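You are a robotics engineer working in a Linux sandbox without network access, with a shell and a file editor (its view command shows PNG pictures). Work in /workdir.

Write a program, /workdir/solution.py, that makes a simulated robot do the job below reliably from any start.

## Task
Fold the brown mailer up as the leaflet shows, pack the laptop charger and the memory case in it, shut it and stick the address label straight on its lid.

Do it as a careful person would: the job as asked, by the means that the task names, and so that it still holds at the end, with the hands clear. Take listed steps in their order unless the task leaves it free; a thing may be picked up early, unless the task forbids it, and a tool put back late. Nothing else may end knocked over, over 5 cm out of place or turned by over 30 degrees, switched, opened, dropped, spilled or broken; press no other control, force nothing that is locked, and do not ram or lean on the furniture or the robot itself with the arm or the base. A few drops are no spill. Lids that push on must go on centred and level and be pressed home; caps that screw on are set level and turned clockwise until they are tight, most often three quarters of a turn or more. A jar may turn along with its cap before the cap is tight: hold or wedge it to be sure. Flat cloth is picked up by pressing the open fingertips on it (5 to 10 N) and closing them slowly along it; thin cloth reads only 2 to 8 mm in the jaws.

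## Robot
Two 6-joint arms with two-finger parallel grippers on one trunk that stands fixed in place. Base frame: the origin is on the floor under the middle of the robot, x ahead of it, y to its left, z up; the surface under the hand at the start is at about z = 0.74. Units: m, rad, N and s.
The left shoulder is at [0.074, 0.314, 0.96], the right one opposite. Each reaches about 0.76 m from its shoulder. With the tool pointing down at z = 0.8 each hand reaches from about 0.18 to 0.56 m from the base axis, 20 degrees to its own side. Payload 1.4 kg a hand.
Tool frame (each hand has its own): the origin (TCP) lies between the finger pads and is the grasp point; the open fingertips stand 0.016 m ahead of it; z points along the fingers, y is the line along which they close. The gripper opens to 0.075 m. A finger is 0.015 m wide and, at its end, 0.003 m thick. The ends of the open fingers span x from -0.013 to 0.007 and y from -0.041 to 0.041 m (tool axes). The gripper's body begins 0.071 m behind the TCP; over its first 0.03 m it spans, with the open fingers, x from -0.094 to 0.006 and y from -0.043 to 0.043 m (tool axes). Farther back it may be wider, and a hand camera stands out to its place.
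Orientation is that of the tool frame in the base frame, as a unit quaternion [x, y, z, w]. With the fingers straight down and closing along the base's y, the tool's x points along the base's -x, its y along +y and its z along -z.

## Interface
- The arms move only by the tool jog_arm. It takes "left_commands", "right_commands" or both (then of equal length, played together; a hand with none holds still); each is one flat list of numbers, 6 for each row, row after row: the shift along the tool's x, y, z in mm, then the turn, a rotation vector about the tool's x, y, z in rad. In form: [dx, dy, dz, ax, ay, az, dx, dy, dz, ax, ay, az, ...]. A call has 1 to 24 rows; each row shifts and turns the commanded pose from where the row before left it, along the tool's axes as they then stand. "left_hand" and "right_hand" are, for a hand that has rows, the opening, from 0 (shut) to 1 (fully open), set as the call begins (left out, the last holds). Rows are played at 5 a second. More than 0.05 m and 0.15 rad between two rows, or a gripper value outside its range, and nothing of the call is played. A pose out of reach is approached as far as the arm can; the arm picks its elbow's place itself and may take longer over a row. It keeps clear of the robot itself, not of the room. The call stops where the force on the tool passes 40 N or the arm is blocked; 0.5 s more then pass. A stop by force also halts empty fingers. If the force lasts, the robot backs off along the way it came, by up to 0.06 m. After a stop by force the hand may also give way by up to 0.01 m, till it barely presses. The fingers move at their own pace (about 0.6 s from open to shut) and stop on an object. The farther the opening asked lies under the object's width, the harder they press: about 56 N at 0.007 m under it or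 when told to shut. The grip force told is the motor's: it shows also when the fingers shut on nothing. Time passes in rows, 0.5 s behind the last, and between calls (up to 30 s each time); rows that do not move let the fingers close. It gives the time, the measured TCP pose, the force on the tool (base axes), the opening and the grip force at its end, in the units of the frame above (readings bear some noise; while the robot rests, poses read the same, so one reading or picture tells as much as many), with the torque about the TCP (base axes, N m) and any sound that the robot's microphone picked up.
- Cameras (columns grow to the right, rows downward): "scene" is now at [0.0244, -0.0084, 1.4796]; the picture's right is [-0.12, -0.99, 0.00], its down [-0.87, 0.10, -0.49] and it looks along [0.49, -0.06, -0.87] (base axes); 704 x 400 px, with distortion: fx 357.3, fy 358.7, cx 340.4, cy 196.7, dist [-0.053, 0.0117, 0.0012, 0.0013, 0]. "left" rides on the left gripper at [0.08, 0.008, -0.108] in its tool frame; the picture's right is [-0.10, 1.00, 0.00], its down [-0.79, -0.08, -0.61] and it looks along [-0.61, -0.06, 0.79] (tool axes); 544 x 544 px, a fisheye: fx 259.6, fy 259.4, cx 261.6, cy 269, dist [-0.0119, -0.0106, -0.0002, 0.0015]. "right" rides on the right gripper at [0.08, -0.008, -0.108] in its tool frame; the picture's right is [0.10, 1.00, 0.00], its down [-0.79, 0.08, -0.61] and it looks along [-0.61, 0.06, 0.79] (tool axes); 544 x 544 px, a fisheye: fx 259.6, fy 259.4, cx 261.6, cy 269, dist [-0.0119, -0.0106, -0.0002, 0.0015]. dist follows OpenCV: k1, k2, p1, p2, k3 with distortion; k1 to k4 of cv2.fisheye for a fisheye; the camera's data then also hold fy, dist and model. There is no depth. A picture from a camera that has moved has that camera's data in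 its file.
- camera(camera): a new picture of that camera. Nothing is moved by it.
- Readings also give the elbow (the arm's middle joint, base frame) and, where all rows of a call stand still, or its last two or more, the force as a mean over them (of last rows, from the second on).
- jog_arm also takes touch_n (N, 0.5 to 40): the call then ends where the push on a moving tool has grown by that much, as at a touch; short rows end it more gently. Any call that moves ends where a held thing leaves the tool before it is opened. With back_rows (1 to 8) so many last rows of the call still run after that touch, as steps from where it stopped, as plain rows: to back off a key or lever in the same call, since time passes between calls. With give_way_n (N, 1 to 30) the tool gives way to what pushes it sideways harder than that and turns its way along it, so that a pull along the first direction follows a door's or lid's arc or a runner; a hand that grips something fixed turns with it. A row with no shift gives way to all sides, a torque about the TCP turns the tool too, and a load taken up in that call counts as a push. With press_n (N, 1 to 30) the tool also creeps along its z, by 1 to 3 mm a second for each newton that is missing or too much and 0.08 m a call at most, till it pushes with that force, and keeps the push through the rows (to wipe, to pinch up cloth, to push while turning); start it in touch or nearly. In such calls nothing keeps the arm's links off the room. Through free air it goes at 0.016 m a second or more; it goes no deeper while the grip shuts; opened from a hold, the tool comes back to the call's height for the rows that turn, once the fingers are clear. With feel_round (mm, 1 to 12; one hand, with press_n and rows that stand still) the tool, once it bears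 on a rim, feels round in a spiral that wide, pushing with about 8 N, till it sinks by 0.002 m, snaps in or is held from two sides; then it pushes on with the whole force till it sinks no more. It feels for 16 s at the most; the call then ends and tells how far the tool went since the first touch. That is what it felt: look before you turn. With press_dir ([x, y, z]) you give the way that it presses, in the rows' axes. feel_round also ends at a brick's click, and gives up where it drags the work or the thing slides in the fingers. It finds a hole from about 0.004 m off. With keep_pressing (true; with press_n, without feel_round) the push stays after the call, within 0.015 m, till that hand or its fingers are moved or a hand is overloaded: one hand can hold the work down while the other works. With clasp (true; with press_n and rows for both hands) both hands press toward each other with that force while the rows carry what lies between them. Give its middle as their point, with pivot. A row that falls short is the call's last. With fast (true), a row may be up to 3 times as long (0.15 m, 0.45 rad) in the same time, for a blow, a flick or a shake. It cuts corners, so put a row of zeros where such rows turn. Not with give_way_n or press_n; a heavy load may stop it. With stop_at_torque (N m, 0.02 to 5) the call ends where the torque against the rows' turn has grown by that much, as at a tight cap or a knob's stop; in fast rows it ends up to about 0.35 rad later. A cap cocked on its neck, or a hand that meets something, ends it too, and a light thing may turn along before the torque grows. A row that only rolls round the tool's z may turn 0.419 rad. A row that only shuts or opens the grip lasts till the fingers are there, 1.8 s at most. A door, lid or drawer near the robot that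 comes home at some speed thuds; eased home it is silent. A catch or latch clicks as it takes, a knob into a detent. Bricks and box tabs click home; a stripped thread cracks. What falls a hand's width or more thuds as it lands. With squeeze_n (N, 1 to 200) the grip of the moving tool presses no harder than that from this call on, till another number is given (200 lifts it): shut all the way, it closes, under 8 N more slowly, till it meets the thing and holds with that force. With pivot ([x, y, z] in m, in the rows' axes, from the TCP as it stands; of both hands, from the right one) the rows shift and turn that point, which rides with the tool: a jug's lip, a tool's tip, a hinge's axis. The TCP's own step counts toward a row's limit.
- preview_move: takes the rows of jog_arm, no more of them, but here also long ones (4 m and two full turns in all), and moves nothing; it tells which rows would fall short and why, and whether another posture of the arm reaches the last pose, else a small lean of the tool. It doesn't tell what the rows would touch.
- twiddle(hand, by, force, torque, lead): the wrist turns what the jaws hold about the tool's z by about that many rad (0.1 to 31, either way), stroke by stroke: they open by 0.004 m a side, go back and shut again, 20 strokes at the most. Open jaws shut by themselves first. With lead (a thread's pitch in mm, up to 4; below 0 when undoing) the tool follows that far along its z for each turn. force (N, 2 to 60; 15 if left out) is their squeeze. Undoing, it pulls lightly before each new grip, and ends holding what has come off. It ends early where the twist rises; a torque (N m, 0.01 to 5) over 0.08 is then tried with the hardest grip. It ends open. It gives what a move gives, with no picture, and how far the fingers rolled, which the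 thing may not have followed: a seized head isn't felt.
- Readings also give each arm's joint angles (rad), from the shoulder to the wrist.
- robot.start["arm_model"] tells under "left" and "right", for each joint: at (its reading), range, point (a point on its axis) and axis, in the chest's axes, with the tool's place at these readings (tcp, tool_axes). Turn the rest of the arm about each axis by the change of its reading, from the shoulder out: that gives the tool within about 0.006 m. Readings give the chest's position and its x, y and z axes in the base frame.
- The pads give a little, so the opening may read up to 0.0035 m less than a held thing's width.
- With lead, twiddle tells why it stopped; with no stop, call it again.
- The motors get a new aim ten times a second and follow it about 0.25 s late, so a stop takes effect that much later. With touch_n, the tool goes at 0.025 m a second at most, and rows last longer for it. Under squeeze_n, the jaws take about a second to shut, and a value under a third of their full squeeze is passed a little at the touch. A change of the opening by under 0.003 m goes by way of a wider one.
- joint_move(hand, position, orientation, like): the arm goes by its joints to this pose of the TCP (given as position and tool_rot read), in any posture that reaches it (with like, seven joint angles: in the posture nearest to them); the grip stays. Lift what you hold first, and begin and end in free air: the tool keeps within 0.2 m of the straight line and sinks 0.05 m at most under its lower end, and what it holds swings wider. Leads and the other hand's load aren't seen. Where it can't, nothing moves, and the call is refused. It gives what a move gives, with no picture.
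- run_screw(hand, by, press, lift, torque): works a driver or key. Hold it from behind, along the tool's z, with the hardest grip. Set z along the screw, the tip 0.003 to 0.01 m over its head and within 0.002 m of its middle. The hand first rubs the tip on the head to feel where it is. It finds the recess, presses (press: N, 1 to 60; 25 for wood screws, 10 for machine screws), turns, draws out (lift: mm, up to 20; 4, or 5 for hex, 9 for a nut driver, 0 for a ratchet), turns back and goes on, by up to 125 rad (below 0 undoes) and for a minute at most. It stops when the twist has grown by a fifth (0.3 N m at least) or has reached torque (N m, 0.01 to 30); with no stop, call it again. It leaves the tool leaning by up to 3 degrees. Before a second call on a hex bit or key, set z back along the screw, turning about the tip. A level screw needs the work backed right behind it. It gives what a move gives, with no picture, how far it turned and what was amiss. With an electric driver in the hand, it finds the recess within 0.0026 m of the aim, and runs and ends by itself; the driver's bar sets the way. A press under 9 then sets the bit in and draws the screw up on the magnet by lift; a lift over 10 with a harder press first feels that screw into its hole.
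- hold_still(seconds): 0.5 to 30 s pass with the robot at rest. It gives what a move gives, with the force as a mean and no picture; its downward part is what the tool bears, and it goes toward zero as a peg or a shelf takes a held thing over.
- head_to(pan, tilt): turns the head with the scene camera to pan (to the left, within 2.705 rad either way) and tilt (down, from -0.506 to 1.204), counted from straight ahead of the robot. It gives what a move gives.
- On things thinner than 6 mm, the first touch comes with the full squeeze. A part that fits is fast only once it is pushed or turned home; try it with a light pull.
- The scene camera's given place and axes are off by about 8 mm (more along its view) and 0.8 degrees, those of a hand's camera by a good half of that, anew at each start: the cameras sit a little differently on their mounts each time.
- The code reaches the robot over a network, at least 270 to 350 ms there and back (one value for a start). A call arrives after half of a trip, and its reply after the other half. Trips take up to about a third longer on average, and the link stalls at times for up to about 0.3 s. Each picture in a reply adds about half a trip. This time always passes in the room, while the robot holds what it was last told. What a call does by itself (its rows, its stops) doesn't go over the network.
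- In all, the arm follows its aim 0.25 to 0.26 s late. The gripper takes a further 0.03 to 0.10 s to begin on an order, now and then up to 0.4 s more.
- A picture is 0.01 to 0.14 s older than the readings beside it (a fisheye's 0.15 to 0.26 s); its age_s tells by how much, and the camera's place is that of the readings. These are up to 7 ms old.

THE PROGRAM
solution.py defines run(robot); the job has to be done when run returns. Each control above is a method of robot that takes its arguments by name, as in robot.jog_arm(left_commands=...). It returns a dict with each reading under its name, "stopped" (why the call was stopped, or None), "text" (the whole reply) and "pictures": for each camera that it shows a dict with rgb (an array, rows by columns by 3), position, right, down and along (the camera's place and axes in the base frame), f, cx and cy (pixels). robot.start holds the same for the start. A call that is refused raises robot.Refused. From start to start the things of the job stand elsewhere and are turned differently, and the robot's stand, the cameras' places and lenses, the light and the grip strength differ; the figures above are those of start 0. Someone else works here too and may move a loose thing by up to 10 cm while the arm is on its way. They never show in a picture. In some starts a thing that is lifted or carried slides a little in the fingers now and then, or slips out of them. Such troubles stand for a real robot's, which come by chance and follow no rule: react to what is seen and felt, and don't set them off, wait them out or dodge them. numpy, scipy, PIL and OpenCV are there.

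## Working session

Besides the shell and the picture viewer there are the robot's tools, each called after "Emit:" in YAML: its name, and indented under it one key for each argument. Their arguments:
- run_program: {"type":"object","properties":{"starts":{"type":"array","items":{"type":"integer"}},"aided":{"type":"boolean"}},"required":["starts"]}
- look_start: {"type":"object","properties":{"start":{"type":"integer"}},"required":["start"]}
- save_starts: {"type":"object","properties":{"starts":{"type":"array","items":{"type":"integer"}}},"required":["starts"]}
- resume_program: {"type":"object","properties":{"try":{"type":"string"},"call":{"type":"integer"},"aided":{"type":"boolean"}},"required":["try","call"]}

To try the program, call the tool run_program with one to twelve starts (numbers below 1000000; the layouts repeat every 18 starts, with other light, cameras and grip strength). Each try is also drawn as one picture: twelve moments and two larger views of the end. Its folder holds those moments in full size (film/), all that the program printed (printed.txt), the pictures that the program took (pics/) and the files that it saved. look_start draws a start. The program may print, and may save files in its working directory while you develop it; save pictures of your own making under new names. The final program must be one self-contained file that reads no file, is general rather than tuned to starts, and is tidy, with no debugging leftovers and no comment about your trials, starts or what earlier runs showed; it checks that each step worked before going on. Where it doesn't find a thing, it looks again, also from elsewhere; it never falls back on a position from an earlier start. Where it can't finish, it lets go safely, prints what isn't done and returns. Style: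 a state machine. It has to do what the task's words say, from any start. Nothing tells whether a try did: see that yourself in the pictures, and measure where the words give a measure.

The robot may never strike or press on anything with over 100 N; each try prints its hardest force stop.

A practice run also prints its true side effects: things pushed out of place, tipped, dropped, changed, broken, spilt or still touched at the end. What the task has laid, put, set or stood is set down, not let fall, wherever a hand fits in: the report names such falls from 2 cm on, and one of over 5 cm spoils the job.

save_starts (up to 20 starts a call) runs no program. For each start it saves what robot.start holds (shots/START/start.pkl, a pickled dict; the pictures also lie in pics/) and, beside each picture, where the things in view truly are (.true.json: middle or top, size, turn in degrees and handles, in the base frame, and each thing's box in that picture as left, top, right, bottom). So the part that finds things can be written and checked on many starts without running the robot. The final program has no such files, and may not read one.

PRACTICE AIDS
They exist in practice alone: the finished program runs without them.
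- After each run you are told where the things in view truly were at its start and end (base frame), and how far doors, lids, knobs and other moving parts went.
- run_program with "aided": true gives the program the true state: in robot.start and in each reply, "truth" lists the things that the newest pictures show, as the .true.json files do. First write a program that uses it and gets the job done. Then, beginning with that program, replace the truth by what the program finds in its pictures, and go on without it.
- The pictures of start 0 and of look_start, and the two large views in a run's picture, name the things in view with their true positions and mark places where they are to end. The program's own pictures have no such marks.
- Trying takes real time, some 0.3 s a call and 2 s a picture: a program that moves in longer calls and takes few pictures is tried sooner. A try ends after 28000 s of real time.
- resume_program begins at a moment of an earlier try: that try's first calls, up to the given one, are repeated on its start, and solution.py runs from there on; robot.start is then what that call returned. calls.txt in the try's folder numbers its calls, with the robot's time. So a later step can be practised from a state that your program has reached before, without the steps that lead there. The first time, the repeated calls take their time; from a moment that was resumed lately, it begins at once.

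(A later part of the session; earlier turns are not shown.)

```bash
cd /workdir && cat dev/fold.py && sed -n 1,200p dev/job.py
```

```text
# ---------------------------------------------------------------- folding
# Places are in mm in the box frame, written for the right hand (Rig.at mirrors them for the left).
OTHER = {"left": "right", "right": "left"}
TOP = 1000 * CARD


def cs(deg):
    return np.cos(np.radians(deg)), np.sin(np.radians(deg))


def stand_by(rig, hand):
    return rig.at(hand, (230, -40, 170), facing(-30, 10))


def bear_down(rig, hand, force):
    """Presses down with that force from where the hand touches."""
    arm = rig.arms[hand]
    rig.move({hand: [arm.pushing(arm.true_pose(), np.array([0, 0, -force]))]}, speed=0.15)


def hold(rig, hand, spot, axes, force=22, over=100, spread=0):
    """Pins the mailer to the table with the fingertips; spread apart, they also keep it from turning."""
    x, y = spot
    rig.move({hand: [rig.at(hand, (x, y, over), axes)]}, grip={hand: spread / 1000})
    rig.move({hand: [rig.at(hand, (x, y, z), axes) for z in (22, 12, 5, -2)]}, speed=0.15)
    bear_down(rig, hand, force)
    show(rig, 'hold', hand)


def let_go(rig, hand, lift=100):
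    """Takes the load off without shifting what the hand rests on, and lifts the hand."""
    here = rig.arms[hand].true_pose()
    rig.move({hand: [here, frame([0, 0, lift / 1000]) @ here]}, speed=0.15)


def nick(rig, hand, edge, camera, outward, length, force=26, lean=0):
    """Starts a crease: one fingertip pins the blank, the other pad takes the panel's edge, and the hand rolls.

    outward: the bearing from the crease to the edge, length: how far from the edge the blank is pinned.
    """
    arm, way = rig.arms[hand], np.append(cs(outward), 0)
    finger, wide = np.sign(facing(camera)[:, 1] @ way), length + 9

    def pose(span, roll, force=force, z=0):
        axes = rz(outward) @ ry(-roll) @ facing(camera - outward, 0, lean)
        return rig.at(hand, np.append(edge, TOP + z) - length * way, axes, -finger * span / 2, (0, 0, -force))

    rig.move({hand: [pose(wide, -2, 0, z) for z in (90, 18, 9, 5, 2, 0, -2)]}, grip={hand: wide / 1000})
    rig.move({hand: [pose(wide, -0.5)]}, speed=0.12)
    show(rig, f'down {rig.tip(hand, finger * wide / 2)}', hand)
    rig.move({hand: [pose(length, -1)]}, grip={hand: 0}, rest=4, squeeze_n=15)
    show(rig, f"felt {arm.squeeze} {rig.tip(hand, finger * 500 * arm.width)}", hand, pic=True)
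    if 1000 * arm.width > length - 12:
        rig.play({hand: [arm.solve(pose(length - 2, roll), arm.aimed)[0] for roll in (10, 26, 41)]}, {}, dict(fast=True))
        show(rig, f"roll {arm.squeeze}", hand, pic=True)
        rig.move({hand: [pose(length, roll) for roll in (30, 18)]}, grip={hand: wide / 1000}, squeeze_n=200)
    here = arm.true_pose()
    rig.move({hand: [here] + [frame([0, 0, z]) @ here for z in (0.004, 0.012, 0.1)]}, grip={hand: 0.075}, squeeze_n=200)
    show(rig, 'nicked', hand)


def on_wall(side, x, angle, r, off):
    """The place r along the front (-1) or back (1) wall when it is raised by the angle, and off its outer face."""
    c, s = cs(angle)
    return np.array([x, side * (61.5 + r * c + off * s), 1.4 + r * s - off * c])


def wall_push(side, angle):
    c, s = cs(angle)
    return np.interp(angle, (10, 110, 144), (0, 5, 10)) * np.array([0, -side * s, c])


def raise_back(rig, hand):
    holder = OTHER[hand]

    def pose(tip, lean, yaw, roll, push=None):
        return rig.at(hand, tip, rz(yaw) @ facing(-90, lean) @ rz(roll), push=push)

    def behind(x, angle, r, *turns):
        return pose(on_wall(1, x, angle, r, 6), *turns, push=wall_push(1, angle) * min(1, 55 / r) ** 2)

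    rig.move({hand: [rig.at(hand, (190, 100, 110), facing(-60, 30)), pose((185, 180, 50), 58, -28, 0)]}, grip={hand: 0})
    hold(rig, holder, (40, -36), facing(0, 0, 28), 26)
    rig.move({hand: [pose((165, 192, 5), 58, -28, 0)]}, speed=0.1)
    show(rig, 'beside', hand, pic=True)
    rig.move({hand: [pose((116, 198, 5), 58, -28, 0), behind(96, 7, 136, 60, -26, 4), behind(80, 10, 136, 60, -26, 6),
                     behind(72, 15, 134, 60, -24, 10)]}, speed=0.06)
    show(rig, 'under', hand, pic=True)
    rig.move({hand: [behind(72, 28, 128, 64, -18, 22), behind(74, 50, 120, 70, -4, 35), behind(76, 70, 112, 70, 8, 25)]}, speed=0.1)
    show(rig, 'lift', hand, pic=True)
    rig.move({hand: [behind(74, 78, 90, 68, 12, 20), behind(70, 85, 58, 65, 12, 12)]}, speed=0.1)
    show(rig, 'slide', hand, pic=True)
    rig.move({hand: [behind(70, 100, 52, 60, 8, 0), behind(70, 118, 52, 55, 0, -8), behind(70, 144, 52, 52, -5, -15)]}, speed=0.1)
    show(rig, 'over', hand, holder, pic=True)
    rig.wait(20)
    show(rig, 'dwelt', hand)
    rig.move({hand: [pose(on_wall(1, 72, a, 54, 8), *turns) for a, *turns in ((115, 55, 0, -8), (90, 62, 10, 10), (62, 66, 10, 22))]}, speed=0.15)
    show(rig, 'eased', hand)
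    rig.move({hand: [pose((185, 115, 70), 58, -5, 5), rig.at(hand, (230, 40, 130), facing(-60, 25)), stand_by(rig, hand)]}, speed=0.15)
    let_go(rig, holder, 120)
    rig.move({holder: [stand_by(rig, holder)]})
    show(rig, 'back done', hand, pic=True)


def raise_front(rig, hand, start):
    """The pad of the outer finger takes the wall's edge up by friction, then bends the wall far over."""
    holder = OTHER[hand]
    axes = facing(0, 30, 4)

    def ahead(z, y=-134):
        return rig.at(hand, (76, y, z), axes, 37.5)

    def pad(angle, push=None, width=75):
        tip = on_wall(-1, 76, angle, 63, 1.4) - [0, 0, 12] if angle <= 90 else on_wall(-1, 76, angle, 53, 1.4)
        return rig.at(hand, np.maximum(tip, [0, -200, 4]), axes, width / 2, push)

    def lifting(angle):
        return pad(angle, (0, np.interp(angle, (15, 50, 90), (7.5, 6, 3)), np.interp(angle, (15, 50, 90), (2, 2, 0))))

    low = max(4, 63 * cs(start)[1] - 12)
    rig.move({hand: [ahead(100, -110), ahead(70)]}, grip={hand: 0.075})
    hold(rig, holder, (20, 15), facing(-90, 0, 20), 21, 120, 68)
    rig.move({hand: [ahead(low + 16), ahead(low)]}, speed=0.1)
    rig.move({hand: [pad(start), pad(start, (0, 7.5, 0))]}, speed=0.05, rest=1)
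    show(rig, f'before {rig.tip(hand, 37.5)}', hand, pic=True)
    rig.move({hand: [lifting(a) for a in np.linspace(start, 90, 7)]}, speed=0.05)
    show(rig, f'upright {rig.tip(hand, 37.5)}', hand, pic=True)
    rig.move({hand: [pad(100, wall_push(-1, 100), 54)]}, grip={hand: 0.054}, speed=0.08)
    rig.move({hand: [pad(a, wall_push(-1, a), 54) for a in (110, 120, 132, 144)]}, speed=0.08)
    show(rig, 'over', hand, holder, pic=True)
    rig.wait(25)
    show(rig, 'dwelt', hand, pic=True)
    rig.move({hand: [pad(a, width=54) for a in (120, 100, 85, 70)] + [rig.at(hand, (85, -95, 100), axes, 27), stand_by(rig, hand)]}, speed=0.15)
    let_go(rig, holder, 130)
    show(rig, 'front done', hand, pic=True)


def hold_middle(rig, hand):
    hold(rig, hand, (15, 5), facing(-90, 18, 18), 22, 120)


def turn_ears(rig, hand):
    def behind(side, angle, axes, force=0.0, off=5, r=45):
        (c, s), (cw, sw) = cs(angle), cs(84)
        inward = np.array([0, -side * sw, cw])
        along, across = c * np.array([1, 0, 0]) + s * inward, c * inward - s * np.array([1, 0, 0])
        return rig.at(hand, on_wall(side, 95, 84, 20, 0) + r * along - off * across, axes, push=force * across)

    back = [(0, -90, 38, 0), (30, -90, 45, 10), (60, -90, 50, 22), (90, -95, 45, 30), (120, -105, 32, 33), (138, -115, 24, 33), (155, -115, 22, 33)]
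    rig.move({hand: [rig.at(hand, (190, 70, 120), facing(-80, 30)), rig.at(hand, (162, 92, 70), facing(-90, 38)),
                     behind(1, 0, facing(-90, 38), off=22)]}, grip={hand: 0})
    show(rig, 'behind', hand, pic=True)
    rig.move({hand: [behind(1, a, facing(*turns), a / 70) for a, *turns in back]}, speed=0.1, rest=5)
    show(rig, 'back ear', hand, pic=True)
    rig.move({hand: [behind(1, a, facing(-110, 28, 30)) for a in (135, 115, 90, 65)] + [rig.at(hand, (140, 0, 85), facing(-120, 20, 15))]}, speed=0.15)
    front = [(0, -150, 10, 8), (30, -145, 12, 10), (60, -130, 15, 10), (90, -115, 18, 6), (120, -100, 16, 2), (138, -90, 12, 0), (150, -90, 12, 0)]
    rig.move({hand: [rig.at(hand, (150, -90, 85), facing(-150, 10, 5)), behind(-1, 0, facing(-150, 10, 5), off=24)]})
    show(rig, 'ahead', hand, pic=True)
    rig.move({hand: [behind(-1, a, facing(*turns), a / 70) for a, *turns in front]}, speed=0.1, rest=5)
    show(rig, 'front ear', hand, pic=True)
    rig.move({hand: [behind(-1, a, facing(-90, 15, 8), r=42) for a in (135, 115, 90, 65)] + [rig.at(hand, (150, -20, 100), facing(-90, 12, 8))]}, speed=0.15)
    show(rig, 'ears done', hand)


def straighten_walls(rig, hand):
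    """Turning the ears leaves both walls leaning out; a push sets them up again."""
    def behind(tip, lean, yaw, roll, push=None):
        return rig.at(hand, tip, rz(yaw) @ facing(-90, lean) @ rz(roll), push=push)

    def ahead(tip, push=None):
        return rig.at(hand, tip, facing(-150, 10, 5), push=push)

    clear = ahead(on_wall(-1, 76, 55, 56, 16))
    rig.move({hand: [ahead((110, -90, 100)), ahead((80, -114, 80)), clear]}, grip={hand: 0})
    rig.move({hand: [ahead(on_wall(-1, 76, 92, 45, 6), (0, 2, 0))]}, speed=0.08, rest=3)
    show(rig, 'front up', hand, pic=True)
    rig.move({hand: [ahead((76, -90, 48)), ahead((90, -90, 100))]})
    way = [rig.at(hand, (190, 100, 110), facing(-60, 30)), behind((160, 130, 60), 58, -5, 5), behind(on_wall(1, 75, 60, 50, 12), 62, 8, 15)]
    rig.move({hand: [rig.at(hand, (190, 0, 120), facing(-90, 20))] + way})
    rig.move({hand: [behind(on_wall(1, 75, 92, 50, 6), 62, 8, 10, (0, -2, 0))]}, speed=0.08, rest=3)
    show(rig, 'back up', hand, pic=True)
    rig.move({hand: way[::-1]})
    show(rig, 'straight', hand)


# The inner fingertip's x and z, the opening, the hand's lean outward and backward, and its push.
ROLL = [(92, 110, 60, 45, 24, (-1, 0)), (76, 104, 60, 48, 24, (-0.7, -0.5)), (63, 94, 60, 45, 24, (-0.7, -1)),
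        (53, 80, 60, 36, 25, (-1, -1.5)), (50, 66, 57, 26, 27, (-1, -2)), (51, 50, 52, 20, 30, (-1, -3)),
        (55, 37, 47, 14, 34, (-1, -3)), (63, 28, 38, 8, 38, (-1, -3)), (73, 24, 28, 4, 41, (-1, -2)),
        (82, 23, 19, 0, 44, (-1, -1))]


def roll_side(rig, hand, curled):
    def inner(x, z, lean, width=0, push=(0, 0), back=22):
        return rig.at(hand, (x, 24, z), facing(-90, lean, back), width / 2, (push[0], 0, push[1]))

    if curled:
        rig.move({hand: [inner(150, 140, 40, 60), inner(135, 92, 45, 60)]}, grip={hand: 0.06})
    else:
        rig.move({hand: [inner(225, 100, 15), inner(245, 35, 30), inner(240, 4, 35)]}, grip={hand: 0})
        rig.move({hand: [inner(218, 4, 35, push=(-1.5, 0))]}, speed=0.08)
        show(rig, 'under', hand)
        arc = [(98 + r * c, r * s, (-s, c)) for (c, s), r in zip(map(cs, (15, 30, 45, 60, 75)), (116, 114, 113, 113, 112))]
        rig.move({hand: [inner(x, z, 35, push=push) for x, z, push in arc[:3]]}, speed=0.1)
        show(rig, 'arc', hand)
        for (x, z, push), width, lean in zip(arc[3:], (30, 60), (38, 42)):
            rig.move({hand: [inner(x, z, lean, width, push)]}, grip={hand: width / 1000})
    for x, z, width, lean, back, push in ROLL[2 * curled:]:
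        rig.move({hand: [inner(x, z, lean, width, push, back)]}, grip={hand: width / 1000}, speed=0.1)
    rig.move({hand: [inner(90, 22, 0, 10, back=45)]}, grip={hand: 0.009}, speed=0.06, rest=2)
    show(rig, f'shut {rig.tip(hand, 0, PALM)}', hand)
    press_home(rig, hand)
    rig.move({hand: [rig.arms[hand].true_pose()]})
    rig.move({hand: [inner(95, 22, 0, back=46)]}, grip={hand: 0.034}, rest=1)
    rig.move({hand: [inner(95, 85, 0, back=28), rig.at(hand, (110, -10, 120), facing(-90, 10, 15))]})
    show(rig, 'side done', hand)


def press_home(rig, hand):
    """With the rolled wall between the fingers, the edge of the palm pushes its top down until the tabs click."""
    arm, force = rig.arms[hand], 10
    x, y, _ = rig.tip(hand, point=PALM)
    for _ in range(10):
        pose = rig.at(hand, (x, y, 72), facing(-90, 0, 45), push=(-0.1 * force, 0, -force), point=PALM)
        stopped = rig.move({hand: [pose]}, speed=0.05, rest=6)
        show(rig, f'press {force:.0f} {rig.tip(hand, 0, PALM)} {arm.width*1000:.1f} {arm.squeeze}', hand)
        if rig.heard("click") or arm.squeeze < 1 and rig.tip(hand, point=PALM)[2] < 66:
            return
        force += -2 if stopped else np.clip(0.6 * (37 - np.linalg.norm(arm.force)), 1, 6)


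# ---------------------------------------------------------------- the job, state by state
# Each state goes by what was last seen: it names the next state if its part is done, or else has one try at it.
LEFT, RIGHT = HANDS


def off_by(pose, goal):
    """How far (mm) and by what turn (degrees) a pose on the table is off the goal."""
    d = inv(goal) @ pose
    return 1000 * np.abs(d[:2, 3]).max(), abs(yaw_of(d))


def bring(rig, goal, shift=12, turn=4):
    """Slides the mailer to the goal, unless it is there within so many mm and degrees."""
    for _ in range(4):
        before = rig.box
        if (np.array(off_by(rig.box, goal)) < (shift, turn)).all():
            return
        if rig.folds["F"] > 70:
            ready(rig, [LEFT])
            hold_wall(rig, LEFT, goal, 0)
            release_wall(rig, LEFT)
        else:
            drag(rig, goal, 35 if rig.folds["B"] < 20 else -5)
        look(rig)
        if max(off_by(rig.box, before)) < 4 and max(off_by(rig.box, goal)) < 20:
            return
    if max(off_by(rig.box, goal)) > 25:
        raise Trouble("the mailer does not slide into place")


def survey(rig):
    """Finds the blank and the feeder, and picks a place to work: in reach of both hands and clear of the feeder."""
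    find_mailer(rig)
    rig.seen = sight(rig)
    locate(rig, LABEL)
    rig.place = frame([0.357, np.clip(rig.things[LABEL][1, 3] + 0.335, 0.02, 0.06), TABLE], rz(-90))
    return learn_hands


def learn_hands(rig):
    look(rig)
    bring(rig, frame([rig.place[0, 3], np.clip(rig.box[1, 3], -0.09, rig.place[1, 3]), TABLE], rz(-90)), 20, 6)
    calibrated = calibrate_hands(rig)
    park(rig)
    picture = rig.picture("scene")
    unmoved = calibrated and max(off_by(find_blank(picture), rig.box)) < 30
    return lay_ready if unmoved and settle_camera(rig, picture, (0.3, 0.3, 0.1)) else learn_hands


def stage(rig, k):
    return rig.place @ frame([*np.array(STAGES[k]) / 1000, 0])


def staged(rig, name, k):
    shift, turn = off_by(rig.things[name], stage(rig, k))
    return shift < 16 and min(turn, 180 - turn) < 14


def lay_ready(rig):
    """Lays both items beside the work place, out of the hands' way."""
    find_items(rig)
    plans = []
    for order in ((CHARGER, CASE), (CASE, CHARGER)):
        for k, name in enumerate(order):
            other = order[1 - k]
            room = gap(stage(rig, k), (110, 70, 0), rig.things[other], SIZE[other])
            way = sum(np.linalg.norm((rig.things[n] - stage(rig, j))[:2, 3]) for j, n in enumerate(order))
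            if not staged(rig, name, k):
                plans.append((way + 0.05 * max(0, 5 - room), name, k))
            elif staged(rig, other, 1 - k):
                return nick_strips
    _, name, k = min(plans)
    move_item(rig, name, stage(rig, k))
    return lay_ready


def nick_strips(rig):
    """Starts the creases of the flat panels that a finger has to get under later."""
    hand = next((h for h in HANDS if rig.folds[h[0] + "i"] < 8), None)
    if hand is None:
        return nick_wing
    bring(rig, rig.place)
    nick(rig, hand, (230, 0), -90, 0, 65)
    look(rig, {hand[0] + "i": (0, 40)})
    return nick_strips


def nick_wing(rig):
    if rig.folds["lw"] > 11:
        return nick_front
    bring(rig, rig.place)
    nick(rig, LEFT, (142, 196), -90, 0, 57, lean=34)
    look(rig, dict(lw=(0, 45)))
    return nick_wing


def nick_front(rig):
    if rig.folds["F"] > 16:
        return back_wall
    bring(rig, frame([0.013, 0, 0]) @ rig.place, 7 if rig.tries[nick_front] % 3 == 1 else 20)
    nick(rig, LEFT, (50, -124.5), 0, -90, 65, 24)
    look(rig, dict(F=(0, 45)))
    return nick_front


def back_wall(rig):
    if rig.folds["B"] > 66:
        return front_wall
    bring(rig, rig.place, 14, 5)
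    ready(rig)
    raise_back(rig, LEFT)
    look(rig, dict(B=(0, 95), L=(-22, 8)))
    return back_wall


def front_wall(rig):
    if rig.folds["F"] > 75:
        return ears
    if rig.folds["F"] <= 16:
        return nick_front
    bring(rig, rig.place, 20, 8)
    ready(rig)
    raise_front(rig, LEFT, rig.folds["F"])
    look(rig, dict(F=(0, 95)))
    return front_wall


def open_side(rig):
    """The hand whose side wall is to be folded next."""
    return next((h for h in HANDS if not rolled(rig.folds, h[0])), None)


def side_place(rig, hand):
    """The work place, moved to the left as far as the right hand needs to pass the feeder."""
    feeder = rig.things[LABEL] @ frame([0, 0.025, 0])
    places = [frame([0, shift / 1000, 0]) @ rig.place for shift in range(0, 91 if hand == RIGHT else 1, 15)]
    return next((p for p in places if gap(p @ frame([0.27, -0.025, 0]), (150, 230, 0), feeder, (120, 118, 0)) > 25), places[-1])


def ears(rig):
    hand = open_side(rig)
    if hand is None:
        return pack
    if min(rig.folds[hand[0] + "fe"], rig.folds[hand[0] + "be"]) > 65:
        return side_wall
    bring(rig, side_place(rig, hand), 20, 7)
    ready(rig)
    hold_middle(rig, OTHER[hand])
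    turn_ears(rig, hand)
    if hand == LEFT:
        straighten_walls(rig, hand)
    let_go(rig, OTHER[hand], 130)
    look(rig, {hand[0] + "fe": (0, 98), hand[0] + "be": (0, 98)})
    return ears


def side_wall(rig):
    hand = open_side(rig)
    bring(rig, side_place(rig, hand), 20, 7)
    ready(rig)
    hold_middle(rig, OTHER[hand])
    roll_side(rig, hand, rig.folds[hand[0] + "i"] > 45)
    let_go(rig, OTHER[hand], 130)
    look(rig, {hand[0] + "o": (0, 90), hand[0] + "t": (0, 84), hand[0] + "i": (0, 102)})
    return ears


def pack(rig):
    bring(rig, rig.place, 20, 7)
    find_items(rig)
    for name, other in ((CHARGER, CASE), (CASE, CHARGER)):
        if in_box(rig.box, rig.things[name], name):
            continue
        turn = off_by(rig.things[name], rig.box)[1]
        if min(turn, 180 - turn) < 40 and -0.34 < apply(inv(rig.box), rig.things[name][:3, 3])[0] < -0.17:
            pack_item(rig, name)
        else:
            spots = stage(rig, 0), stage(rig, 1)
            move_item(rig, name, max(spots, key=lambda spot: gap(spot, SIZE[name], rig.things[other], SIZE[other])))
        return pack
    return flap


def flap(rig):
    if rig.folds["T"] > 72:
        return wings
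    ready(rig)
    bend_flap(rig, RIGHT)
    look(rig, dict(T=(0, 110), L=(-20, 10)))
    return flap


def wings(rig):
    hand = next((h for h in HANDS if rig.folds[h[0] + "w"] < 84), None)
    if hand is None:
        return shut
    wing = hand[0] + "w"
    ready(rig)
```

```bash
cd /workdir && cat tmp/o.sh; bash tmp/o.sh 074_start21 | tail -60 | cut -c1-220
```

```text
grep -vE "resync|dwelt" runs/$1/out.txt | cut -c1-200 | sed -E 's/ (l|r)(be|fe|i|o|t)=[0-9]+(\/[0-9]+)?//g; s/np.float64\(([0-9]+\.[0-9])[0-9e-]*\)/\1/g; s/(\.[0-9]{2})[0-9]{4,}/\1/g'
#220 dragged l(127,3,2)F(-0,5,10)w0 r(130,-7,2)F(1,5,10)w0 B=72 F=27 L=-7 lw=22 |366,17,-92
#221 dragged l(128,-2,1)F(-1,5,10)w0 r(130,-7,2)F(1,1,11)w0 B=72 F=27 L=-7 lw=22 |363,18,-92
#224 look q0.97 |362,18,-92 err-0,-1,0.0 F=25 B=70 L=-6 lw=28
#229 hold r(21,9,2)F(0,2,22)w68 B=72 F=26 L=-7 lw=22 |363,18,-92
#231 before [  76.8 -116.7   16.6] l(78,-79,19)F(-0,-1,-1)w75 B=72 F=26 L=-7 lw=22 |363,18,-92 left hand out of reach, approached as far as the arm can: ro
#232 upright [  76.8 -116.6   16.5] l(78,-79,19)F(0,-2,-1)w75 B=72 F=26 L=-7 lw=22 |363,18,-92 left hand out of reach, approached as far as the arm can: ro
#234 over l(80,-86,21)F(-0,-4,3)w54 r(21,9,1)F(1,0,22)w68 B=72 F=32 L=-7 lw=22 |364,18,-92 left hand out of reach, approached as far as the arm can: ro
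#237 front done l(81,-71,22)F(1,-2,-1)w54 B=72 F=27 L=-7 lw=22 |378,15,-94
#239 look q0.97 |381,13,-94 err-0,-0,0.0 F=24 B=72 L=-6 lw=28
MARK front_wall5 239 t 617.6 02:39:46
#242 dragged l(125,5,2)F(-1,4,9)w0 r(132,-6,2)F(2,4,10)w0 B=72 F=27 L=-7 lw=22 |367,18,-92
#243 dragged l(127,-1,2)F(-2,4,7)w0 r(132,-7,2)F(1,1,12)w0 B=72 F=27 L=-7 lw=22 |365,19,-92
#244 dragged l(129,-4,2)F(-4,4,8)w0 r(131,-7,2)F(2,2,11)w0 B=72 F=27 L=-7 lw=22 |363,19,-91
#247 look q0.97 |362,20,-92 err-0,-1,-0.5 F=24 B=72 L=-8 lw=28
#252 hold r(22,11,1)F(1,-0,22)w68 B=72 F=26 L=-7 lw=22 |363,19,-91
#254 before [  75.2 -116.1   18.6] l(76,-79,21)F(0,-2,-2)w75 B=72 F=27 L=-7 lw=22 |363,19,-91 left hand out of reach, approached as far as the arm can: ro
#255 upright [  75.2 -116.    18.9] l(76,-79,22)F(0,-2,-1)w75 B=72 F=28 L=-7 lw=22 |363,19,-91 left hand out of reach, approached as far as the arm can: ro
#257 over l(77,-85,24)F(-3,-0,-2)w54 r(22,11,1)F(0,-1,22)w68 B=72 F=33 L=-7 lw=22 |363,19,-91 left hand out of reach, approached as far as the arm can: ro
#260 front done l(80,-67,26)F(1,-2,-0)w54 B=72 F=27 L=-7 lw=22 |380,15,-96
#262 look q0.97 |383,13,-96 err0,-1,0.0 F=25 B=71 L=-4 lw=26
MARK front_wall6 262 t 691.9 02:41:48
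#265 dragged l(127,9,2)F(1,4,9)w0 r(132,-8,2)F(2,5,10)w0 B=72 F=27 L=-7 lw=22 |370,17,-94
#266 dragged l(128,-2,2)F(0,6,10)w0 r(132,-9,1)F(3,0,10)w0 B=72 F=26 L=-7 lw=22 |365,18,-92
#267 dragged l(129,-2,2)F(-3,5,10)w0 r(132,-9,1)F(0,0,11)w0 B=72 F=26 L=-7 lw=22 |365,18,-92
#270 look q0.97 |364,19,-92 err-0,-1,-0.5 F=25 B=71 L=-8 lw=26
#275 hold r(18,11,1)F(-1,0,22)w68 B=72 F=26 L=-7 lw=22 |365,18,-92
#277 before [  77.3 -116.1   16.6] l(78,-79,19)F(-2,2,-1)w75 B=72 F=26 L=-7 lw=22 |365,18,-92 left hand out of reach, approached as far as the arm can: ro
#278 upright [  77.1 -116.3   16.6] l(78,-79,19)F(-0,-1,-1)w75 B=72 F=26 L=-7 lw=22 |365,18,-92 left hand out of reach, approached as far as the arm can: ro
#280 over l(80,-85,21)F(-1,-5,1)w54 r(19,11,1)F(-1,1,20)w68 B=72 F=31 L=-7 lw=22 |365,18,-92 left hand out of reach, approached as far as the arm can: ro
#283 front done l(81,-73,22)F(-0,-2,-1)w54 B=72 F=27 L=-7 lw=22 |378,16,-95
#285 look q0.96 |378,14,-95 err-0,-2,-0.7 F=25 B=71 L=-6 lw=24
MARK front_wall7 285 t 766.0 02:43:45
#288 dragged l(128,9,2)F(-1,5,10)w0 r(133,-3,1)F(1,4,10)w0 B=72 F=27 L=-7 lw=22 |369,17,-93
#289 dragged l(129,-6,2)F(-1,4,8)w0 r(131,-7,2)F(2,3,11)w0 B=72 F=27 L=-7 lw=22 |361,20,-91
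#290 dragged l(131,-5,2)F(-1,3,10)w0 r(132,-7,1)F(4,0,10)w0 B=72 F=27 L=-7 lw=22 |361,20,-91
#293 look q0.96 |360,20,-91 err1,-1,-0.2 F=24 B=73 L=-10 lw=25
#298 hold r(18,10,1)F(2,-1,20)w68 B=73 F=26 L=-7 lw=22 |361,20,-91
#300 before [  76.3 -116.9   16. ] l(78,-80,19)F(0,-1,-2)w75 B=73 F=26 L=-7 lw=22 |361,20,-91 left hand out of reach, approached as far as the arm can: ro
#301 upright [  76.3 -116.9   16. ] l(78,-80,19)F(-1,-0,-1)w75 B=73 F=26 L=-7 lw=22 |361,20,-91 left hand out of reach, approached as far as the arm can: ro
#303 over l(80,-86,21)F(-1,-5,0)w54 r(18,11,1)F(-0,0,21)w68 B=73 F=31 L=-7 lw=22 |361,20,-91 left hand out of reach, approached as far as the arm can: ro
#306 front done l(82,-72,22)F(-0,-2,-0)w54 B=72 F=27 L=-7 lw=22 |374,17,-95
#308 look q0.97 |378,15,-94 err-1,-0,-0.5 F=23 B=74 L=-9 lw=24
MARK front_wall8 308 t 839.6 02:45:44
#311 dragged l(129,12,2)F(1,5,9)w0 r(132,0,2)F(1,4,10)w0 B=72 F=27 L=-7 lw=22 |370,16,-93
#312 dragged l(129,-4,2)F(1,6,10)w0 r(131,-6,1)F(1,5,11)w0 B=72 F=27 L=-7 lw=22 |361,18,-91
#313 dragged l(130,-4,2)F(-3,6,9)w0 r(131,-6,1)F(1,2,9)w0 B=72 F=27 L=-7 lw=22 |361,18,-91
#316 look q0.97 |360,18,-92 err0,-0,-0.7 F=23 B=73 L=-9 lw=28
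#321 hold r(19,12,1)F(2,-1,23)w68 B=73 F=26 L=-7 lw=22 |361,18,-91
#323 before [  79.  -116.4   13. ] l(80,-79,16)F(-1,-3,-2)w75 B=73 F=26 L=-7 lw=22 |361,18,-91 left hand out of reach, approached as far as the arm can: ro
#324 upright [  79.  -116.4   13. ] l(80,-79,16)F(0,-2,-0)w75 B=73 F=26 L=-7 lw=22 |361,18,-91 left hand out of reach, approached as far as the arm can: ro
#326 over l(82,-85,18)F(-1,-4,-2)w54 r(18,12,1)F(2,-2,21)w68 B=73 F=32 L=-7 lw=22 |361,18,-92 left hand out of reach, approached as far as the arm can: ro
#329 front done l(83,-69,21)F(0,-2,-1)w54 B=72 F=27 L=-7 lw=22 |377,15,-95
#331 look q0.97 |380,12,-95 err-0,-1,-0.2 F=25 B=72 L=-6 lw=26
Trouble: Traceback (most recent call last):
  File "solution.py", line 2103, in work
    raise Trouble(f"{STATES[state][1]} does not succeed")
<run_path>.Trouble: raising the front wall does not succeed

MISS left 1 9 [-24.5  -5.   84.4  85.6  90.1 -24.8]
MISS right 1 11 [-22.3  -4.   84.6  85.6  92.2 -28.5]
```

```bash
cd /workdir && grep -E "^#(231|232) " runs/074_start21/out.txt | cut -c1-900; cat dev/rig.py dev/arm.py; cat dev/dbg.py
```

```text
#231 before [  76.8 -116.7   16.6] l(78,-79,19)F(-0,-1,-1)w75 B=72 F=26 L=-7 li=24 lw=22 ri=16 |363,18,-92 left hand out of reach, approached as far as the arm can: ro
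#232 upright [  76.8 -116.6   16.5] l(78,-79,19)F(0,-2,-1)w75 B=72 F=26 L=-7 li=24 lw=22 ri=16 |363,18,-92 left hand out of reach, approached as far as the arm can: ro


LOST = "left the tool"
YIELD = np.array([4, 4, 4, 2, 1.2, 0.8]) / STIFFNESS


class Rig:
    """The robot, moved by true poses of its tools, and what it knows of the table."""

    def __init__(self, robot):
        self.robot = robot
        self.arms = {h: Arm(robot.start, h) for h in HANDS}
        self.reply = robot.start
        self.seat = np.eye(4)                       # how the scene camera sits off its given pose
        self.seen = self.floor = None               # the last sight of the scene, and the floor in it
        self.box = self.place = None                # where the mailer is, and where it is worked on
        self.folds = dict.fromkeys(CREASED, 0.0)
        self.things = {}
        self.grip_side = 0                          # the bearing of the hand's camera while it holds the label
        self.tries = Counter()

    @property
    def rise(self):
        """The lid's angle over the box."""
        return 180 - self.folds["L"] - self.folds["B"]

    def note(self, reply):
        self.reply = reply
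        for arm in self.arms.values():
            arm.read(reply)
        return reply

    def wait(self, seconds=0.5):
        return self.note(self.robot.hold_still(seconds=seconds))

    def at(self, hand, tip, axes, finger=0.0, push=None, point=TIP):
        """The pose with the fingertip at that place (mm, box frame), pushing with that force.

        Everything is given as for the right hand, and mirrored for the left. finger: the tip's offset along the tool's y.
        """
        flip = np.array([-self.arms[hand].side, 1, 1])
        place = (np.asarray(tip, float) - axes @ (1000 * point + [0, finger, 0])) / 1000
        pose = self.box @ frame(flip * place, flip[:, None] * axes * flip[[1, 0, 2]])
        return pose if push is None else self.arms[hand].pushing(pose, self.box[:3, :3] @ (flip * push), point)

    def tip(self, hand, finger=0.0, point=TIP):
        """Where the fingertip is, in the terms of at()."""
        arm = self.arms[hand]
        return 1000 * apply(inv(self.box) @ arm.true_pose(), point - [0, arm.side * finger / 1000, 0]) * [-arm.side, 1, 1]

    def heard(self, sound):
        return any(line.startswith("heard") and sound in line for line in self.reply["text"].split("\n"))

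    def picture(self, camera):
        return Picture(self.robot.camera(camera=camera)["pictures"][camera])

    def move(self, paths, speed=0.2, grip=None, rest=0, carrying=False, **options):
        """Leads each hand through its true poses, the hands in step. Gives the reason if it was stopped."""
        paths = {h: [self.arms[h].goal] + list(p) for h, p in paths.items()}
        legs = max(len(p) for p in paths.values()) - 1
        paths = {h: p + p[-1:] * (legs + 1 - len(p)) for h, p in paths.items()}
        angles = {h: [self.arms[h].aimed] for h in paths}
        step, turn = min(speed / 5, 0.036), min(0.05 + speed * 0.4, 0.11)
        for k in range(legs):
            gaps = [inv(p[k]) @ p[k + 1] for p in paths.values()]
            n = max(max(np.linalg.norm(g[:3, 3]) / step, np.linalg.norm(logrot(g[:3, :3])) / turn) for g in gaps)
            n = max(1, int(np.ceil(n - 1e-3)))
            for h, p in paths.items():
                for i in range(1, n + 1):
                    q, miss = self.arms[h].solve(blend(p[k], p[k + 1], i / n), angles[h][-1])
                    if miss > 0.003 and i == n: say('MISS', h, k, round(miss * 1000), q * 57.3)
                    if miss > 0.025:
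                        raise Trouble(f"the {h} hand cannot reach {np.round(p[k + 1][:3, 3], 3)}")
                    angles[h].append(q)
        angles = self.smoothed(angles, rest)
        total = len(next(iter(angles.values()))) - 1
        size = int(np.ceil(total / np.ceil(total / 24)))
        for first in range(0, total, size):
            aims = {h: arm.goal for h, arm in self.arms.items()}
            stopped = self.play({h: q[first + 1:first + size + 1] for h, q in angles.items()}, grip or {}, options)
            if stopped and LOST in stopped and not carrying:
                # Card slipping from between the fingers is no fault: both hands take up what they were doing.
                done = min(first + int(re.search(r"in row (\d+)", self.reply["text"]).group(1)), total)
                left = {h: [arm.true_pose(q) for q in angles[h][done:]] if h in angles else [aims[h]]
                        for h, arm in self.arms.items()}
                return self.move(left, speed, grip, **options)
            if stopped:
                return stopped
        return None

    def allows(self, hand, q):
        """Whether the robot would let the arm take these angles."""
        arm = self.arms[hand]
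        step = inv(arm.command) @ arm.chain.forward(q)[0]
        row = [float(v) for v in np.r_[step[:3, 3] * 1000, logrot(step[:3, :3])]]
        return "every row is in reach" in self.robot.preview_move(**{hand + "_commands": row})["text"]

    def follow(self, hand, pose, **options):
        """Moves on to the pose against a springy load, aiming past it by as much as the arm has given way so far."""
        arm = self.arms[hand]
        aim = arm.solve(pose, arm.aimed)[0] + np.clip(arm.aimed - arm.q, -YIELD, YIELD)
        return self.move({hand: [arm.true_pose(aim)]}, **options)

    def smoothed(self, angles, rest):
        """The rows of angles with long steps split up, and rows at rest added."""
        rows = {h: q[:1] for h, q in angles.items()}
        for steps in zip(*(zip(q, q[1:]) for q in angles.values())):
            gaps = [inv(self.arms[h].chain.forward(a)[0]) @ self.arms[h].chain.forward(b)[0] for h, (a, b) in zip(angles, steps)]
            n = 1 + int(max(max(np.linalg.norm(g[:3, 3]) / 0.04, np.linalg.norm(logrot(g[:3, :3])) / 0.12) for g in gaps))
            for h, (a, b) in zip(angles, steps):
                rows[h] += list(np.linspace(a, b, n + 1)[1:])
        return {h: q + q[-1:] * rest for h, q in rows.items()}

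    def play(self, angles, grip, options):
        """One call of jog_arm, which also keeps track of where the commands now lie."""
        call, poses = dict(options), {}
        for h, qs in angles.items():
            arm = self.arms[h]
            poses[h] = [arm.command] + [arm.chain.forward(q)[0] for q in arm.leading(qs)]
            steps = [inv(a) @ b for a, b in zip(poses[h], poses[h][1:])]
            call[h + "_commands"] = [float(v) for d in steps for v in np.r_[d[:3, 3] * 1000, logrot(d[:3, :3])]]
            if h in grip:
                call[h + "_hand"] = float(np.clip(grip[h] / 0.075, 0, 1))
        reply = self.note(self.robot.jog_arm(**call))
        short = [h for h in angles if f"{h} hand out of reach" in reply["text"]]
        for h, arm in self.arms.items():
            if reply["stopped"] or h in short:
                arm.rest()
            elif h in angles:
                arm.command = poses[h][-1]
        return reply["stopped"] or ("out of reach" if short else None)


def facing(camera, out=0.0, back=0.0):
    """Tool axes in the box frame: fingers down, the camera towards that bearing, the wrist leaning out and back."""
    return ry(out) @ rx(back) @ rz(camera + 180) @ DOWN


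class Trouble(Exception):
    """A step did not work."""


# ---------------------------------------------------------------- the arms
TIP = np.array([0.001, 0, 0.016])
CORNER = np.array([0.006, 0, 0.016])    # the tip's lowest edge when the hand leans to its camera's side
PALM = np.array([0.006, 0, -0.071])     # the front edge of the gripper's body
HULL = np.array([(x, y, z) for y in (-43, 43) for x, z in ((6, -71), (-97, -71), (-75, -150))]
                + [(104, y, z) for y in (-20, 20) for z in (-104, -142)]) / 1000
CUBE = 0.045 * slab([(-1, -1), (-1, 1), (1, 1), (1, -1)], -1, 1)
STIFFNESS = np.array([80, 80, 80, 30, 11.5, 10.0])
LEAD = 0.125        # the robot drops a command that lies much farther than this from the tool
STRETCHED = 0.6     # the elbow is kept bent by this much
FRICTION = np.array([0.2, 0.36, 0.25, 0.08, 0.04, 0.035])


class Arm:
    """One arm: the pose last commanded, and a model of how the true pose differs from the one read."""

    def __init__(self, start, hand):
        self.hand = hand
        self.side = 1 if hand == "left" else -1
        self.chain = Chain(start, hand)
        self.errors = np.zeros(22)      # joint offsets (6), compliances (4), the camera's seat (6), the arm's foot (6)
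        self.ahead = self.chain.inverse(frame([0.4, 0.3 * self.side, 0.85], DOWN), self.chain.at)[0]
        self.seat = inv(tool_pose(start, hand)) @ Picture(start["pictures"][hand]).pose
        self.read(start)
        self.rest()

    def rest(self):
        """The command lies where the arm is."""
        self.command, self.aimed, self.lead = self.reading, self.q, np.zeros(6)

    def hangs_free(self):
        """In free air the arm rests where it was aimed. If it does not, a stop has shifted the command."""
        gap = inv(self.chain.forward(self.aimed)[0]) @ self.reading
        if np.linalg.norm(gap[:3, 3]) > 0.0028 or np.linalg.norm(logrot(gap[:3, :3])) > 0.016:
            say('resync', self.hand, gap[:3, 3] * 1000)
            self.command, self.aimed = self.chain.forward(self.q + self.lead)[0], self.q

    def leading(self, angles):
        """Commands that run ahead of these angles by as much as friction holds the joints back."""
        commands = []
        for q in angles:
            self.lead = np.clip(self.lead + 6 * (q - self.aimed), -FRICTION / STIFFNESS, FRICTION / STIFFNESS)
            self.aimed = q
            commands.append(q + self.lead)
        return commands

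    def read(self, reply):
        self.reading = tool_pose(reply, self.hand)
        angles = np.array(reply[self.hand + "_joint angles"])[self.chain.used]
        self.q = self.chain.inverse(self.reading, angles)[0]
        self.force = np.array(reply[self.hand + "_ft_force"])
        self.torque = np.array(reply[self.hand + "_wrist_torque"])
        self.width = reply[self.hand + "_gripper_width"]
        self.squeeze = reply[self.hand + "_gripper_force"]

    def loads(self, q):
        """Torque of the arm's own weight about each joint."""
        T, points, axes = self.chain.forward(q)
        masses = [(1, 1.5, (points[1] + points[2]) / 2), (2, 1.0, (points[2] + points[3]) / 2),
                  (3, 0.5, points[4]), (5, 1.0, apply(T, [-0.044, 0, -0.11]))]
        torque = np.zeros(6)
        for last, mass, at in masses:
            arm = at - points[:last + 1]
            torque[:last + 1] += 9.81 * mass * (axes[:last + 1, 1] * arm[:, 0] - axes[:last + 1, 0] * arm[:, 1])
        return torque

    def bend(self, q, errors=None):
        errors = self.errors if errors is None else errors
        return errors[:6] + np.r_[0, errors[6:10], 0] * self.loads(q)

    def foot(self, errors=None):
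        errors = self.errors if errors is None else errors
        return frame(self.chain.points[0]) @ twist(errors[16:]) @ frame(-self.chain.points[0])

    def true_pose(self, q=None, errors=None):
        q = self.q if q is None else q
        return self.foot(errors) @ self.chain.forward(q + self.bend(q, errors))[0]

    def error_ahead(self, errors):
        """How far the tool lies off its reading straight ahead of the shoulder, where the readings are at their best."""
        return (self.true_pose(self.ahead, errors) - self.chain.forward(self.ahead)[0])[:3, 3]

    def camera_pose(self, q=None, errors=None):
        errors = self.errors if errors is None else errors
        return self.true_pose(q, errors) @ self.seat @ twist(errors[10:16])

    def solve(self, goal, q):
        """Motor angles that truly put the tool at the goal, and how far it is missed."""
        limits = self.chain.range + [0.04, -0.04]
        limits[2, 0] = STRETCHED
        bend = self.bend(q)
        true, miss = self.chain.inverse(inv(self.foot()) @ goal, q + bend, limits + bend[:, None])
        return true - self.bend(true - bend), miss

    def pushing(self, pose, force, point=TIP):
        """The pose to aim at so that the soft arm rests at the given one while that point pushes with that force."""
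        q = self.solve(pose, self.aimed)[0]
        T, points, axes = self.chain.forward(q)
        yielding = np.cross(axes, apply(T, point) - points) @ force / STIFFNESS
        lead = np.linalg.norm((self.chain.forward(q + yielding)[0] - T)[:3, 3])
        return self.true_pose(q + yielding * LEAD / max(lead, LEAD))

    def bodies(self):
        """Blocks that together hold the arm and its hand."""
        joints, tool = self.chain.forward(self.q)[1], self.true_pose()
        return [apply(tool, HULL), apply(tool, np.r_[HULL[:2], HULL[3:5], slab([(0, -0.045), (0, 0.045)], 0, 0.016)])] + [
            np.r_[a + CUBE, b + CUBE] for a, b in zip(joints[2:], joints[3:])]

    def jaws(self):
        """Blocks that hold what the hand's own camera sees of it: the two fingers and the palm."""
        edges = [(x, self.width / 2 + y, z) for x in (-0.014, 0.008) for y, z in ((-0.001, 0.018), (0.005, 0.018), (-0.001, -0.071), (0.03, -0.071))]
        return [apply(self.true_pose(), points) for points in (edges, np.array(edges) * [1, -1, 1], HULL[[0, 1, 3, 4]])]

    @property
    def goal(self):
        """The true pose that the present command stands for."""
        return self.true_pose(self.aimed)


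ERROR_MEAN = np.r_[[0] * 6, 0.0003, 0, 0.0095, 0.0038, [0] * 10, -0.019, 0]
ERROR_SPREAD = np.r_[[0.005] * 3, [0.06] * 3, 0.0005, 0.0005, 0.0015, 0.0015, [0.003] * 3, [0.004] * 3,
                     [0.015] * 3, [0.004] * 3]


def calibrate(arms, box, views):
    """Fits both arms' errors and the blank's pose to hand pictures: (arm, angles, camera in box, information)."""
    weights = [np.linalg.cholesky(np.linalg.inv(4 * np.linalg.inv(H) + np.diag([4e-4] * 3 + [2e-3] * 3) ** 2)).T
               for *_, H in views]
    mean = np.r_[0, 0, 0, ERROR_MEAN, ERROR_MEAN]
    spread = np.r_[0.015, 0.015, 0.03, ERROR_SPREAD, ERROR_SPREAD]

    def unpack(x):
        return box @ twist([x[0], x[1], 0, 0, 0, x[2]]), dict(zip(HANDS, (x[3:25], x[25:])))

    def residual(x):
        moved, errors = unpack(x)
        gaps = [inv(moved @ seen) @ arm.camera_pose(q, errors[arm.hand]) for arm, q, seen, _ in views]
        return np.concatenate([w @ np.r_[g[:3, 3], logrot(g[:3, :3])] for w, g in zip(weights, gaps)]
                              + [(x - mean) / spread] + [arms[h].error_ahead(errors[h]) / 0.002 for h in HANDS])

    x = least_squares(residual, mean, x_scale=spread, max_nfev=8).x
    x = least_squares(residual, x, x_scale=spread, loss="soft_l1", f_scale=2.0, max_nfev=6).x
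    fitted, errors = unpack(x)
    for h in HANDS:
        arms[h].errors = errors[h]
    return fitted, np.abs(residual(x)[:6 * len(views)]).reshape(-1, 6).max(1)


import pickle, time, os, sys, traceback
np.set_printoptions(precision=1, suppress=True, linewidth=200)
LOG = []; DEFL = []; PICS = None
class Counted:
    def __init__(s, robot, n=0): s._r = robot; s.n = n; s.start = robot.start; s.Refused = robot.Refused; s.truth = robot.start.get('truth')
    def __getattr__(s, k):
        f = getattr(s._r, k)
        def g(**a):
            s.n += 1
            r = f(**a)
            if r.get('truth'): s.truth = list({t['name']: t for t in (s.truth or []) + r['truth']}.values())
            return r
        return g
OUT = []; HIDE = ()
def say(*a):
    OUT.append(' '.join(str(x) for x in a)); open('out.txt','a').write(OUT[-1]+'\n')
def extras(r):
    return [l[:60] for l in r['text'].split('\n') if not l.startswith(('left_','right_','chest','head','t:')) and 'joints allow' not in l and not l.startswith('stops so far')]
SHORT = {'front wall':'F','back wall':'B','lid':'L','tuck flap':'T'}
for _a in ('left','right'):
    for _n,_k in (('front ear','fe'),('back ear','be'),('outer wall','o'),('wall top','t'),('inner wall','i'),('lid wing','w')): SHORT[_a+' '+_n] = _a[0]+_k
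def angles(rig, thr=1.5):
    T = rig.robot.truth or []
    s = ' '.join(sorted(f"{SHORT[t['name'][13:]]}={t['now']:.0f}" for t in T if t['name'][13:] in SHORT and 'now' in t and abs(t['now'])>thr and SHORT[t['name'][13:]] not in HIDE))
    for t in T:
        if t['name']=='brown mailer': s += f" |{t['centre'][0]*1000:.0f},{t['centre'][1]*1000:.0f},{t['yaw']:.0f}" + (f" tilt{t['tilt']}" if t['tilt']>1 else '')
    return s
def show(rig, tag='', *hands, pic=False):
    o = f"#{rig.robot.n} {tag}"
    for h in hands:
        a = rig.arms[h]; F = (rig.box[:3,:3].T@a.force)*[-a.side,1,1]
        o += f" {h[0]}({','.join(f'{x:.0f}' for x in rig.tip(h))})F({','.join(f'{x:.0f}' for x in F)})w{a.width*1000:.0f}"
    say(o, angles(rig), *extras(rig.reply))
    if pic and PICS: shot(rig, hands[0] if PICS=='hand' else PICS, tag)
_play = Rig.play
def _logged(self, angles, grip, options):
    q0 = {h: self.arms[h].q for h in angles}
    r = _play(self, angles, grip, options)
    for h in angles: a = self.arms[h]; DEFL.append(dict(h=h, n=getattr(self.robot,'n',0), q0=q0[h], path=np.array(angles[h]), lead=a.lead, q=a.q, F=a.force, M=self.reply[h+'_wrist_torque']))
    return r
Rig.play = _logged
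def shot(rig, c, tag=''):
    p = rig.robot.camera(camera=c)
    LOG.append(dict(cam=c, tag=tag, n=rig.robot.n, pic=p['pictures'][c], truth=p.get('truth'), q={h:a.q for h,a in rig.arms.items()}, w={h:a.width for h,a in rig.arms.items()}, box=getattr(rig,'box',None)))
    return Picture(p['pictures'][c])
def state(rig):
    d = {k:v for k,v in rig.__dict__.items() if k not in ('robot','arms')}
    d['tries'] = {k.__name__: v for k, v in rig.tries.items()}
    d['seen'] = rig.seen and (rig.seen[0].__dict__, *rig.seen[1:])
    d['reply'] = {k:v for k,v in rig.reply.items() if k!='pictures'}
    return dict(rig=d, arms={h:{k:v for k,v in a.__dict__.items() if k!='chain'} for h,a in rig.arms.items()}, chains={h:a.chain.__dict__ for h,a in rig.arms.items()}, n=rig.robot.n)
def mark(rig, name):
    pickle.dump(state(rig), open(f'cp_{name}.pkl','wb')); say('MARK', name, rig.robot.n, 't', rig.reply['t'], time.strftime('%H:%M:%S')); pickle.dump(dict(log=LOG), open('log.pkl','wb'))
def restore(robot, path, cls=None):
    import glob
    ds = [pickle.load(open(p,'rb')) for p in glob.glob(path)]; ds = [d.get('state', d) for d in ds]
    def far(d):
        r = d['rig']['reply']
        return sum(np.abs(np.array(r[k]) - robot.start[k]).sum() for k in ('left_joint angles', 'right_joint angles') if k in robot.start) + 0.001 * abs(r['t'] - robot.start.get('t', 0))
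    d = min(ds, key=far)
    say('resumed', d['n'], d['rig']['reply']['t'], robot.start.get('t'), far(d))
    rig = (cls or Rig).__new__(cls or Rig); rig.__dict__.update(d['rig']); rig.robot = Counted(robot, d['n']); rig.arms = {}
    rig.tries = Counter({globals()[k]: v for k, v in rig.tries.items() if k in globals()})
    if rig.seen: p = Picture.__new__(Picture); p.__dict__.update(rig.seen[0]); rig.seen = (p, *rig.seen[1:])
    for h in HANDS:
        a = Arm.__new__(Arm); a.__dict__.update(d['arms'][h]); a.chain = Chain.__new__(Chain); a.chain.__dict__.update(d['chains'][h]); rig.arms[h] = a
    return rig
def run(robot):
    rig = restore(robot, RESUME) if RESUME else Rig(Counted(robot))
    try: go(rig)
    except Exception: say(traceback.format_exc()[-900:])
    finally: pickle.dump(dict(log=LOG, defl=DEFL, state=state(rig)), open('log.pkl','wb'))
Rig.picture = lambda self, c: shot(self, c, sys._getframe(2).f_code.co_name)
def fresh(): return {t['name']: t for t in LOG[-1]['truth'] or []}
def true_box(rig):
    t = {x['name']: x for x in rig.robot.truth}['brown mailer']
    return frame([t['centre'][0], t['centre'][1], TABLE], rz(t['yaw']))
def compare(rig, fit):
    T = fresh(); o = f"#{rig.robot.n} look q{fit.quality:.2f} |{rig.box[0,3]*1000:.0f},{rig.box[1,3]*1000:.0f},{yaw_of(rig.box):.0f}"
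    if 'brown mailer' in T:
        d = inv(true_box(rig)) @ rig.box; o += f" err{d[0,3]*1000:.0f},{d[1,3]*1000:.0f},{yaw_of(d):.1f}" + (f" TILT{T['brown mailer']['tilt']}" if T['brown mailer']['tilt'] > 1 else '')
    now = {SHORT[n[13:]]: t['now'] for n, t in T.items() if n[13:] in SHORT and 'now' in t}
    for k, v in rig.folds.items():
        if k[0] in 'lr' and k[1:] in LOCKED and rolled(rig.folds, k[0]) and abs(v - now.get(k, v)) < 9: continue
        if abs(v) > 3 or abs(now.get(k, 0)) > 3: o += f" {k}={v:.0f}" + (f"/{now[k]:.0f}" + '!' * int(abs(v - now[k]) > 9) if k in now else '')
    say(o)
def compare_thing(rig, name):
    t = fresh().get(name); p = rig.things[name]
    say(f"  {name[:6]} {p[0,3]*1000:.0f},{p[1,3]*1000:.0f},{yaw_of(p):.0f}", *([f"err{(p[:2,3]-t['centre'][:2])*1000} {(yaw_of(p)-t['yaw']+90)%180-90:.0f} z{t['centre'][2]} t{t['tilt']}"] if t else []))
def lab(rig):
    if rig.robot.truth: say(*[f"  label {apply(inv(true_box(rig)), t['centre'])*1000} y{t['yaw']-yaw_of(true_box(rig)):.0f} t{t['tilt']} {np.array(t['foot_top_z'])*1000-740}" for t in rig.robot.truth if 'address' in t['name']])
```

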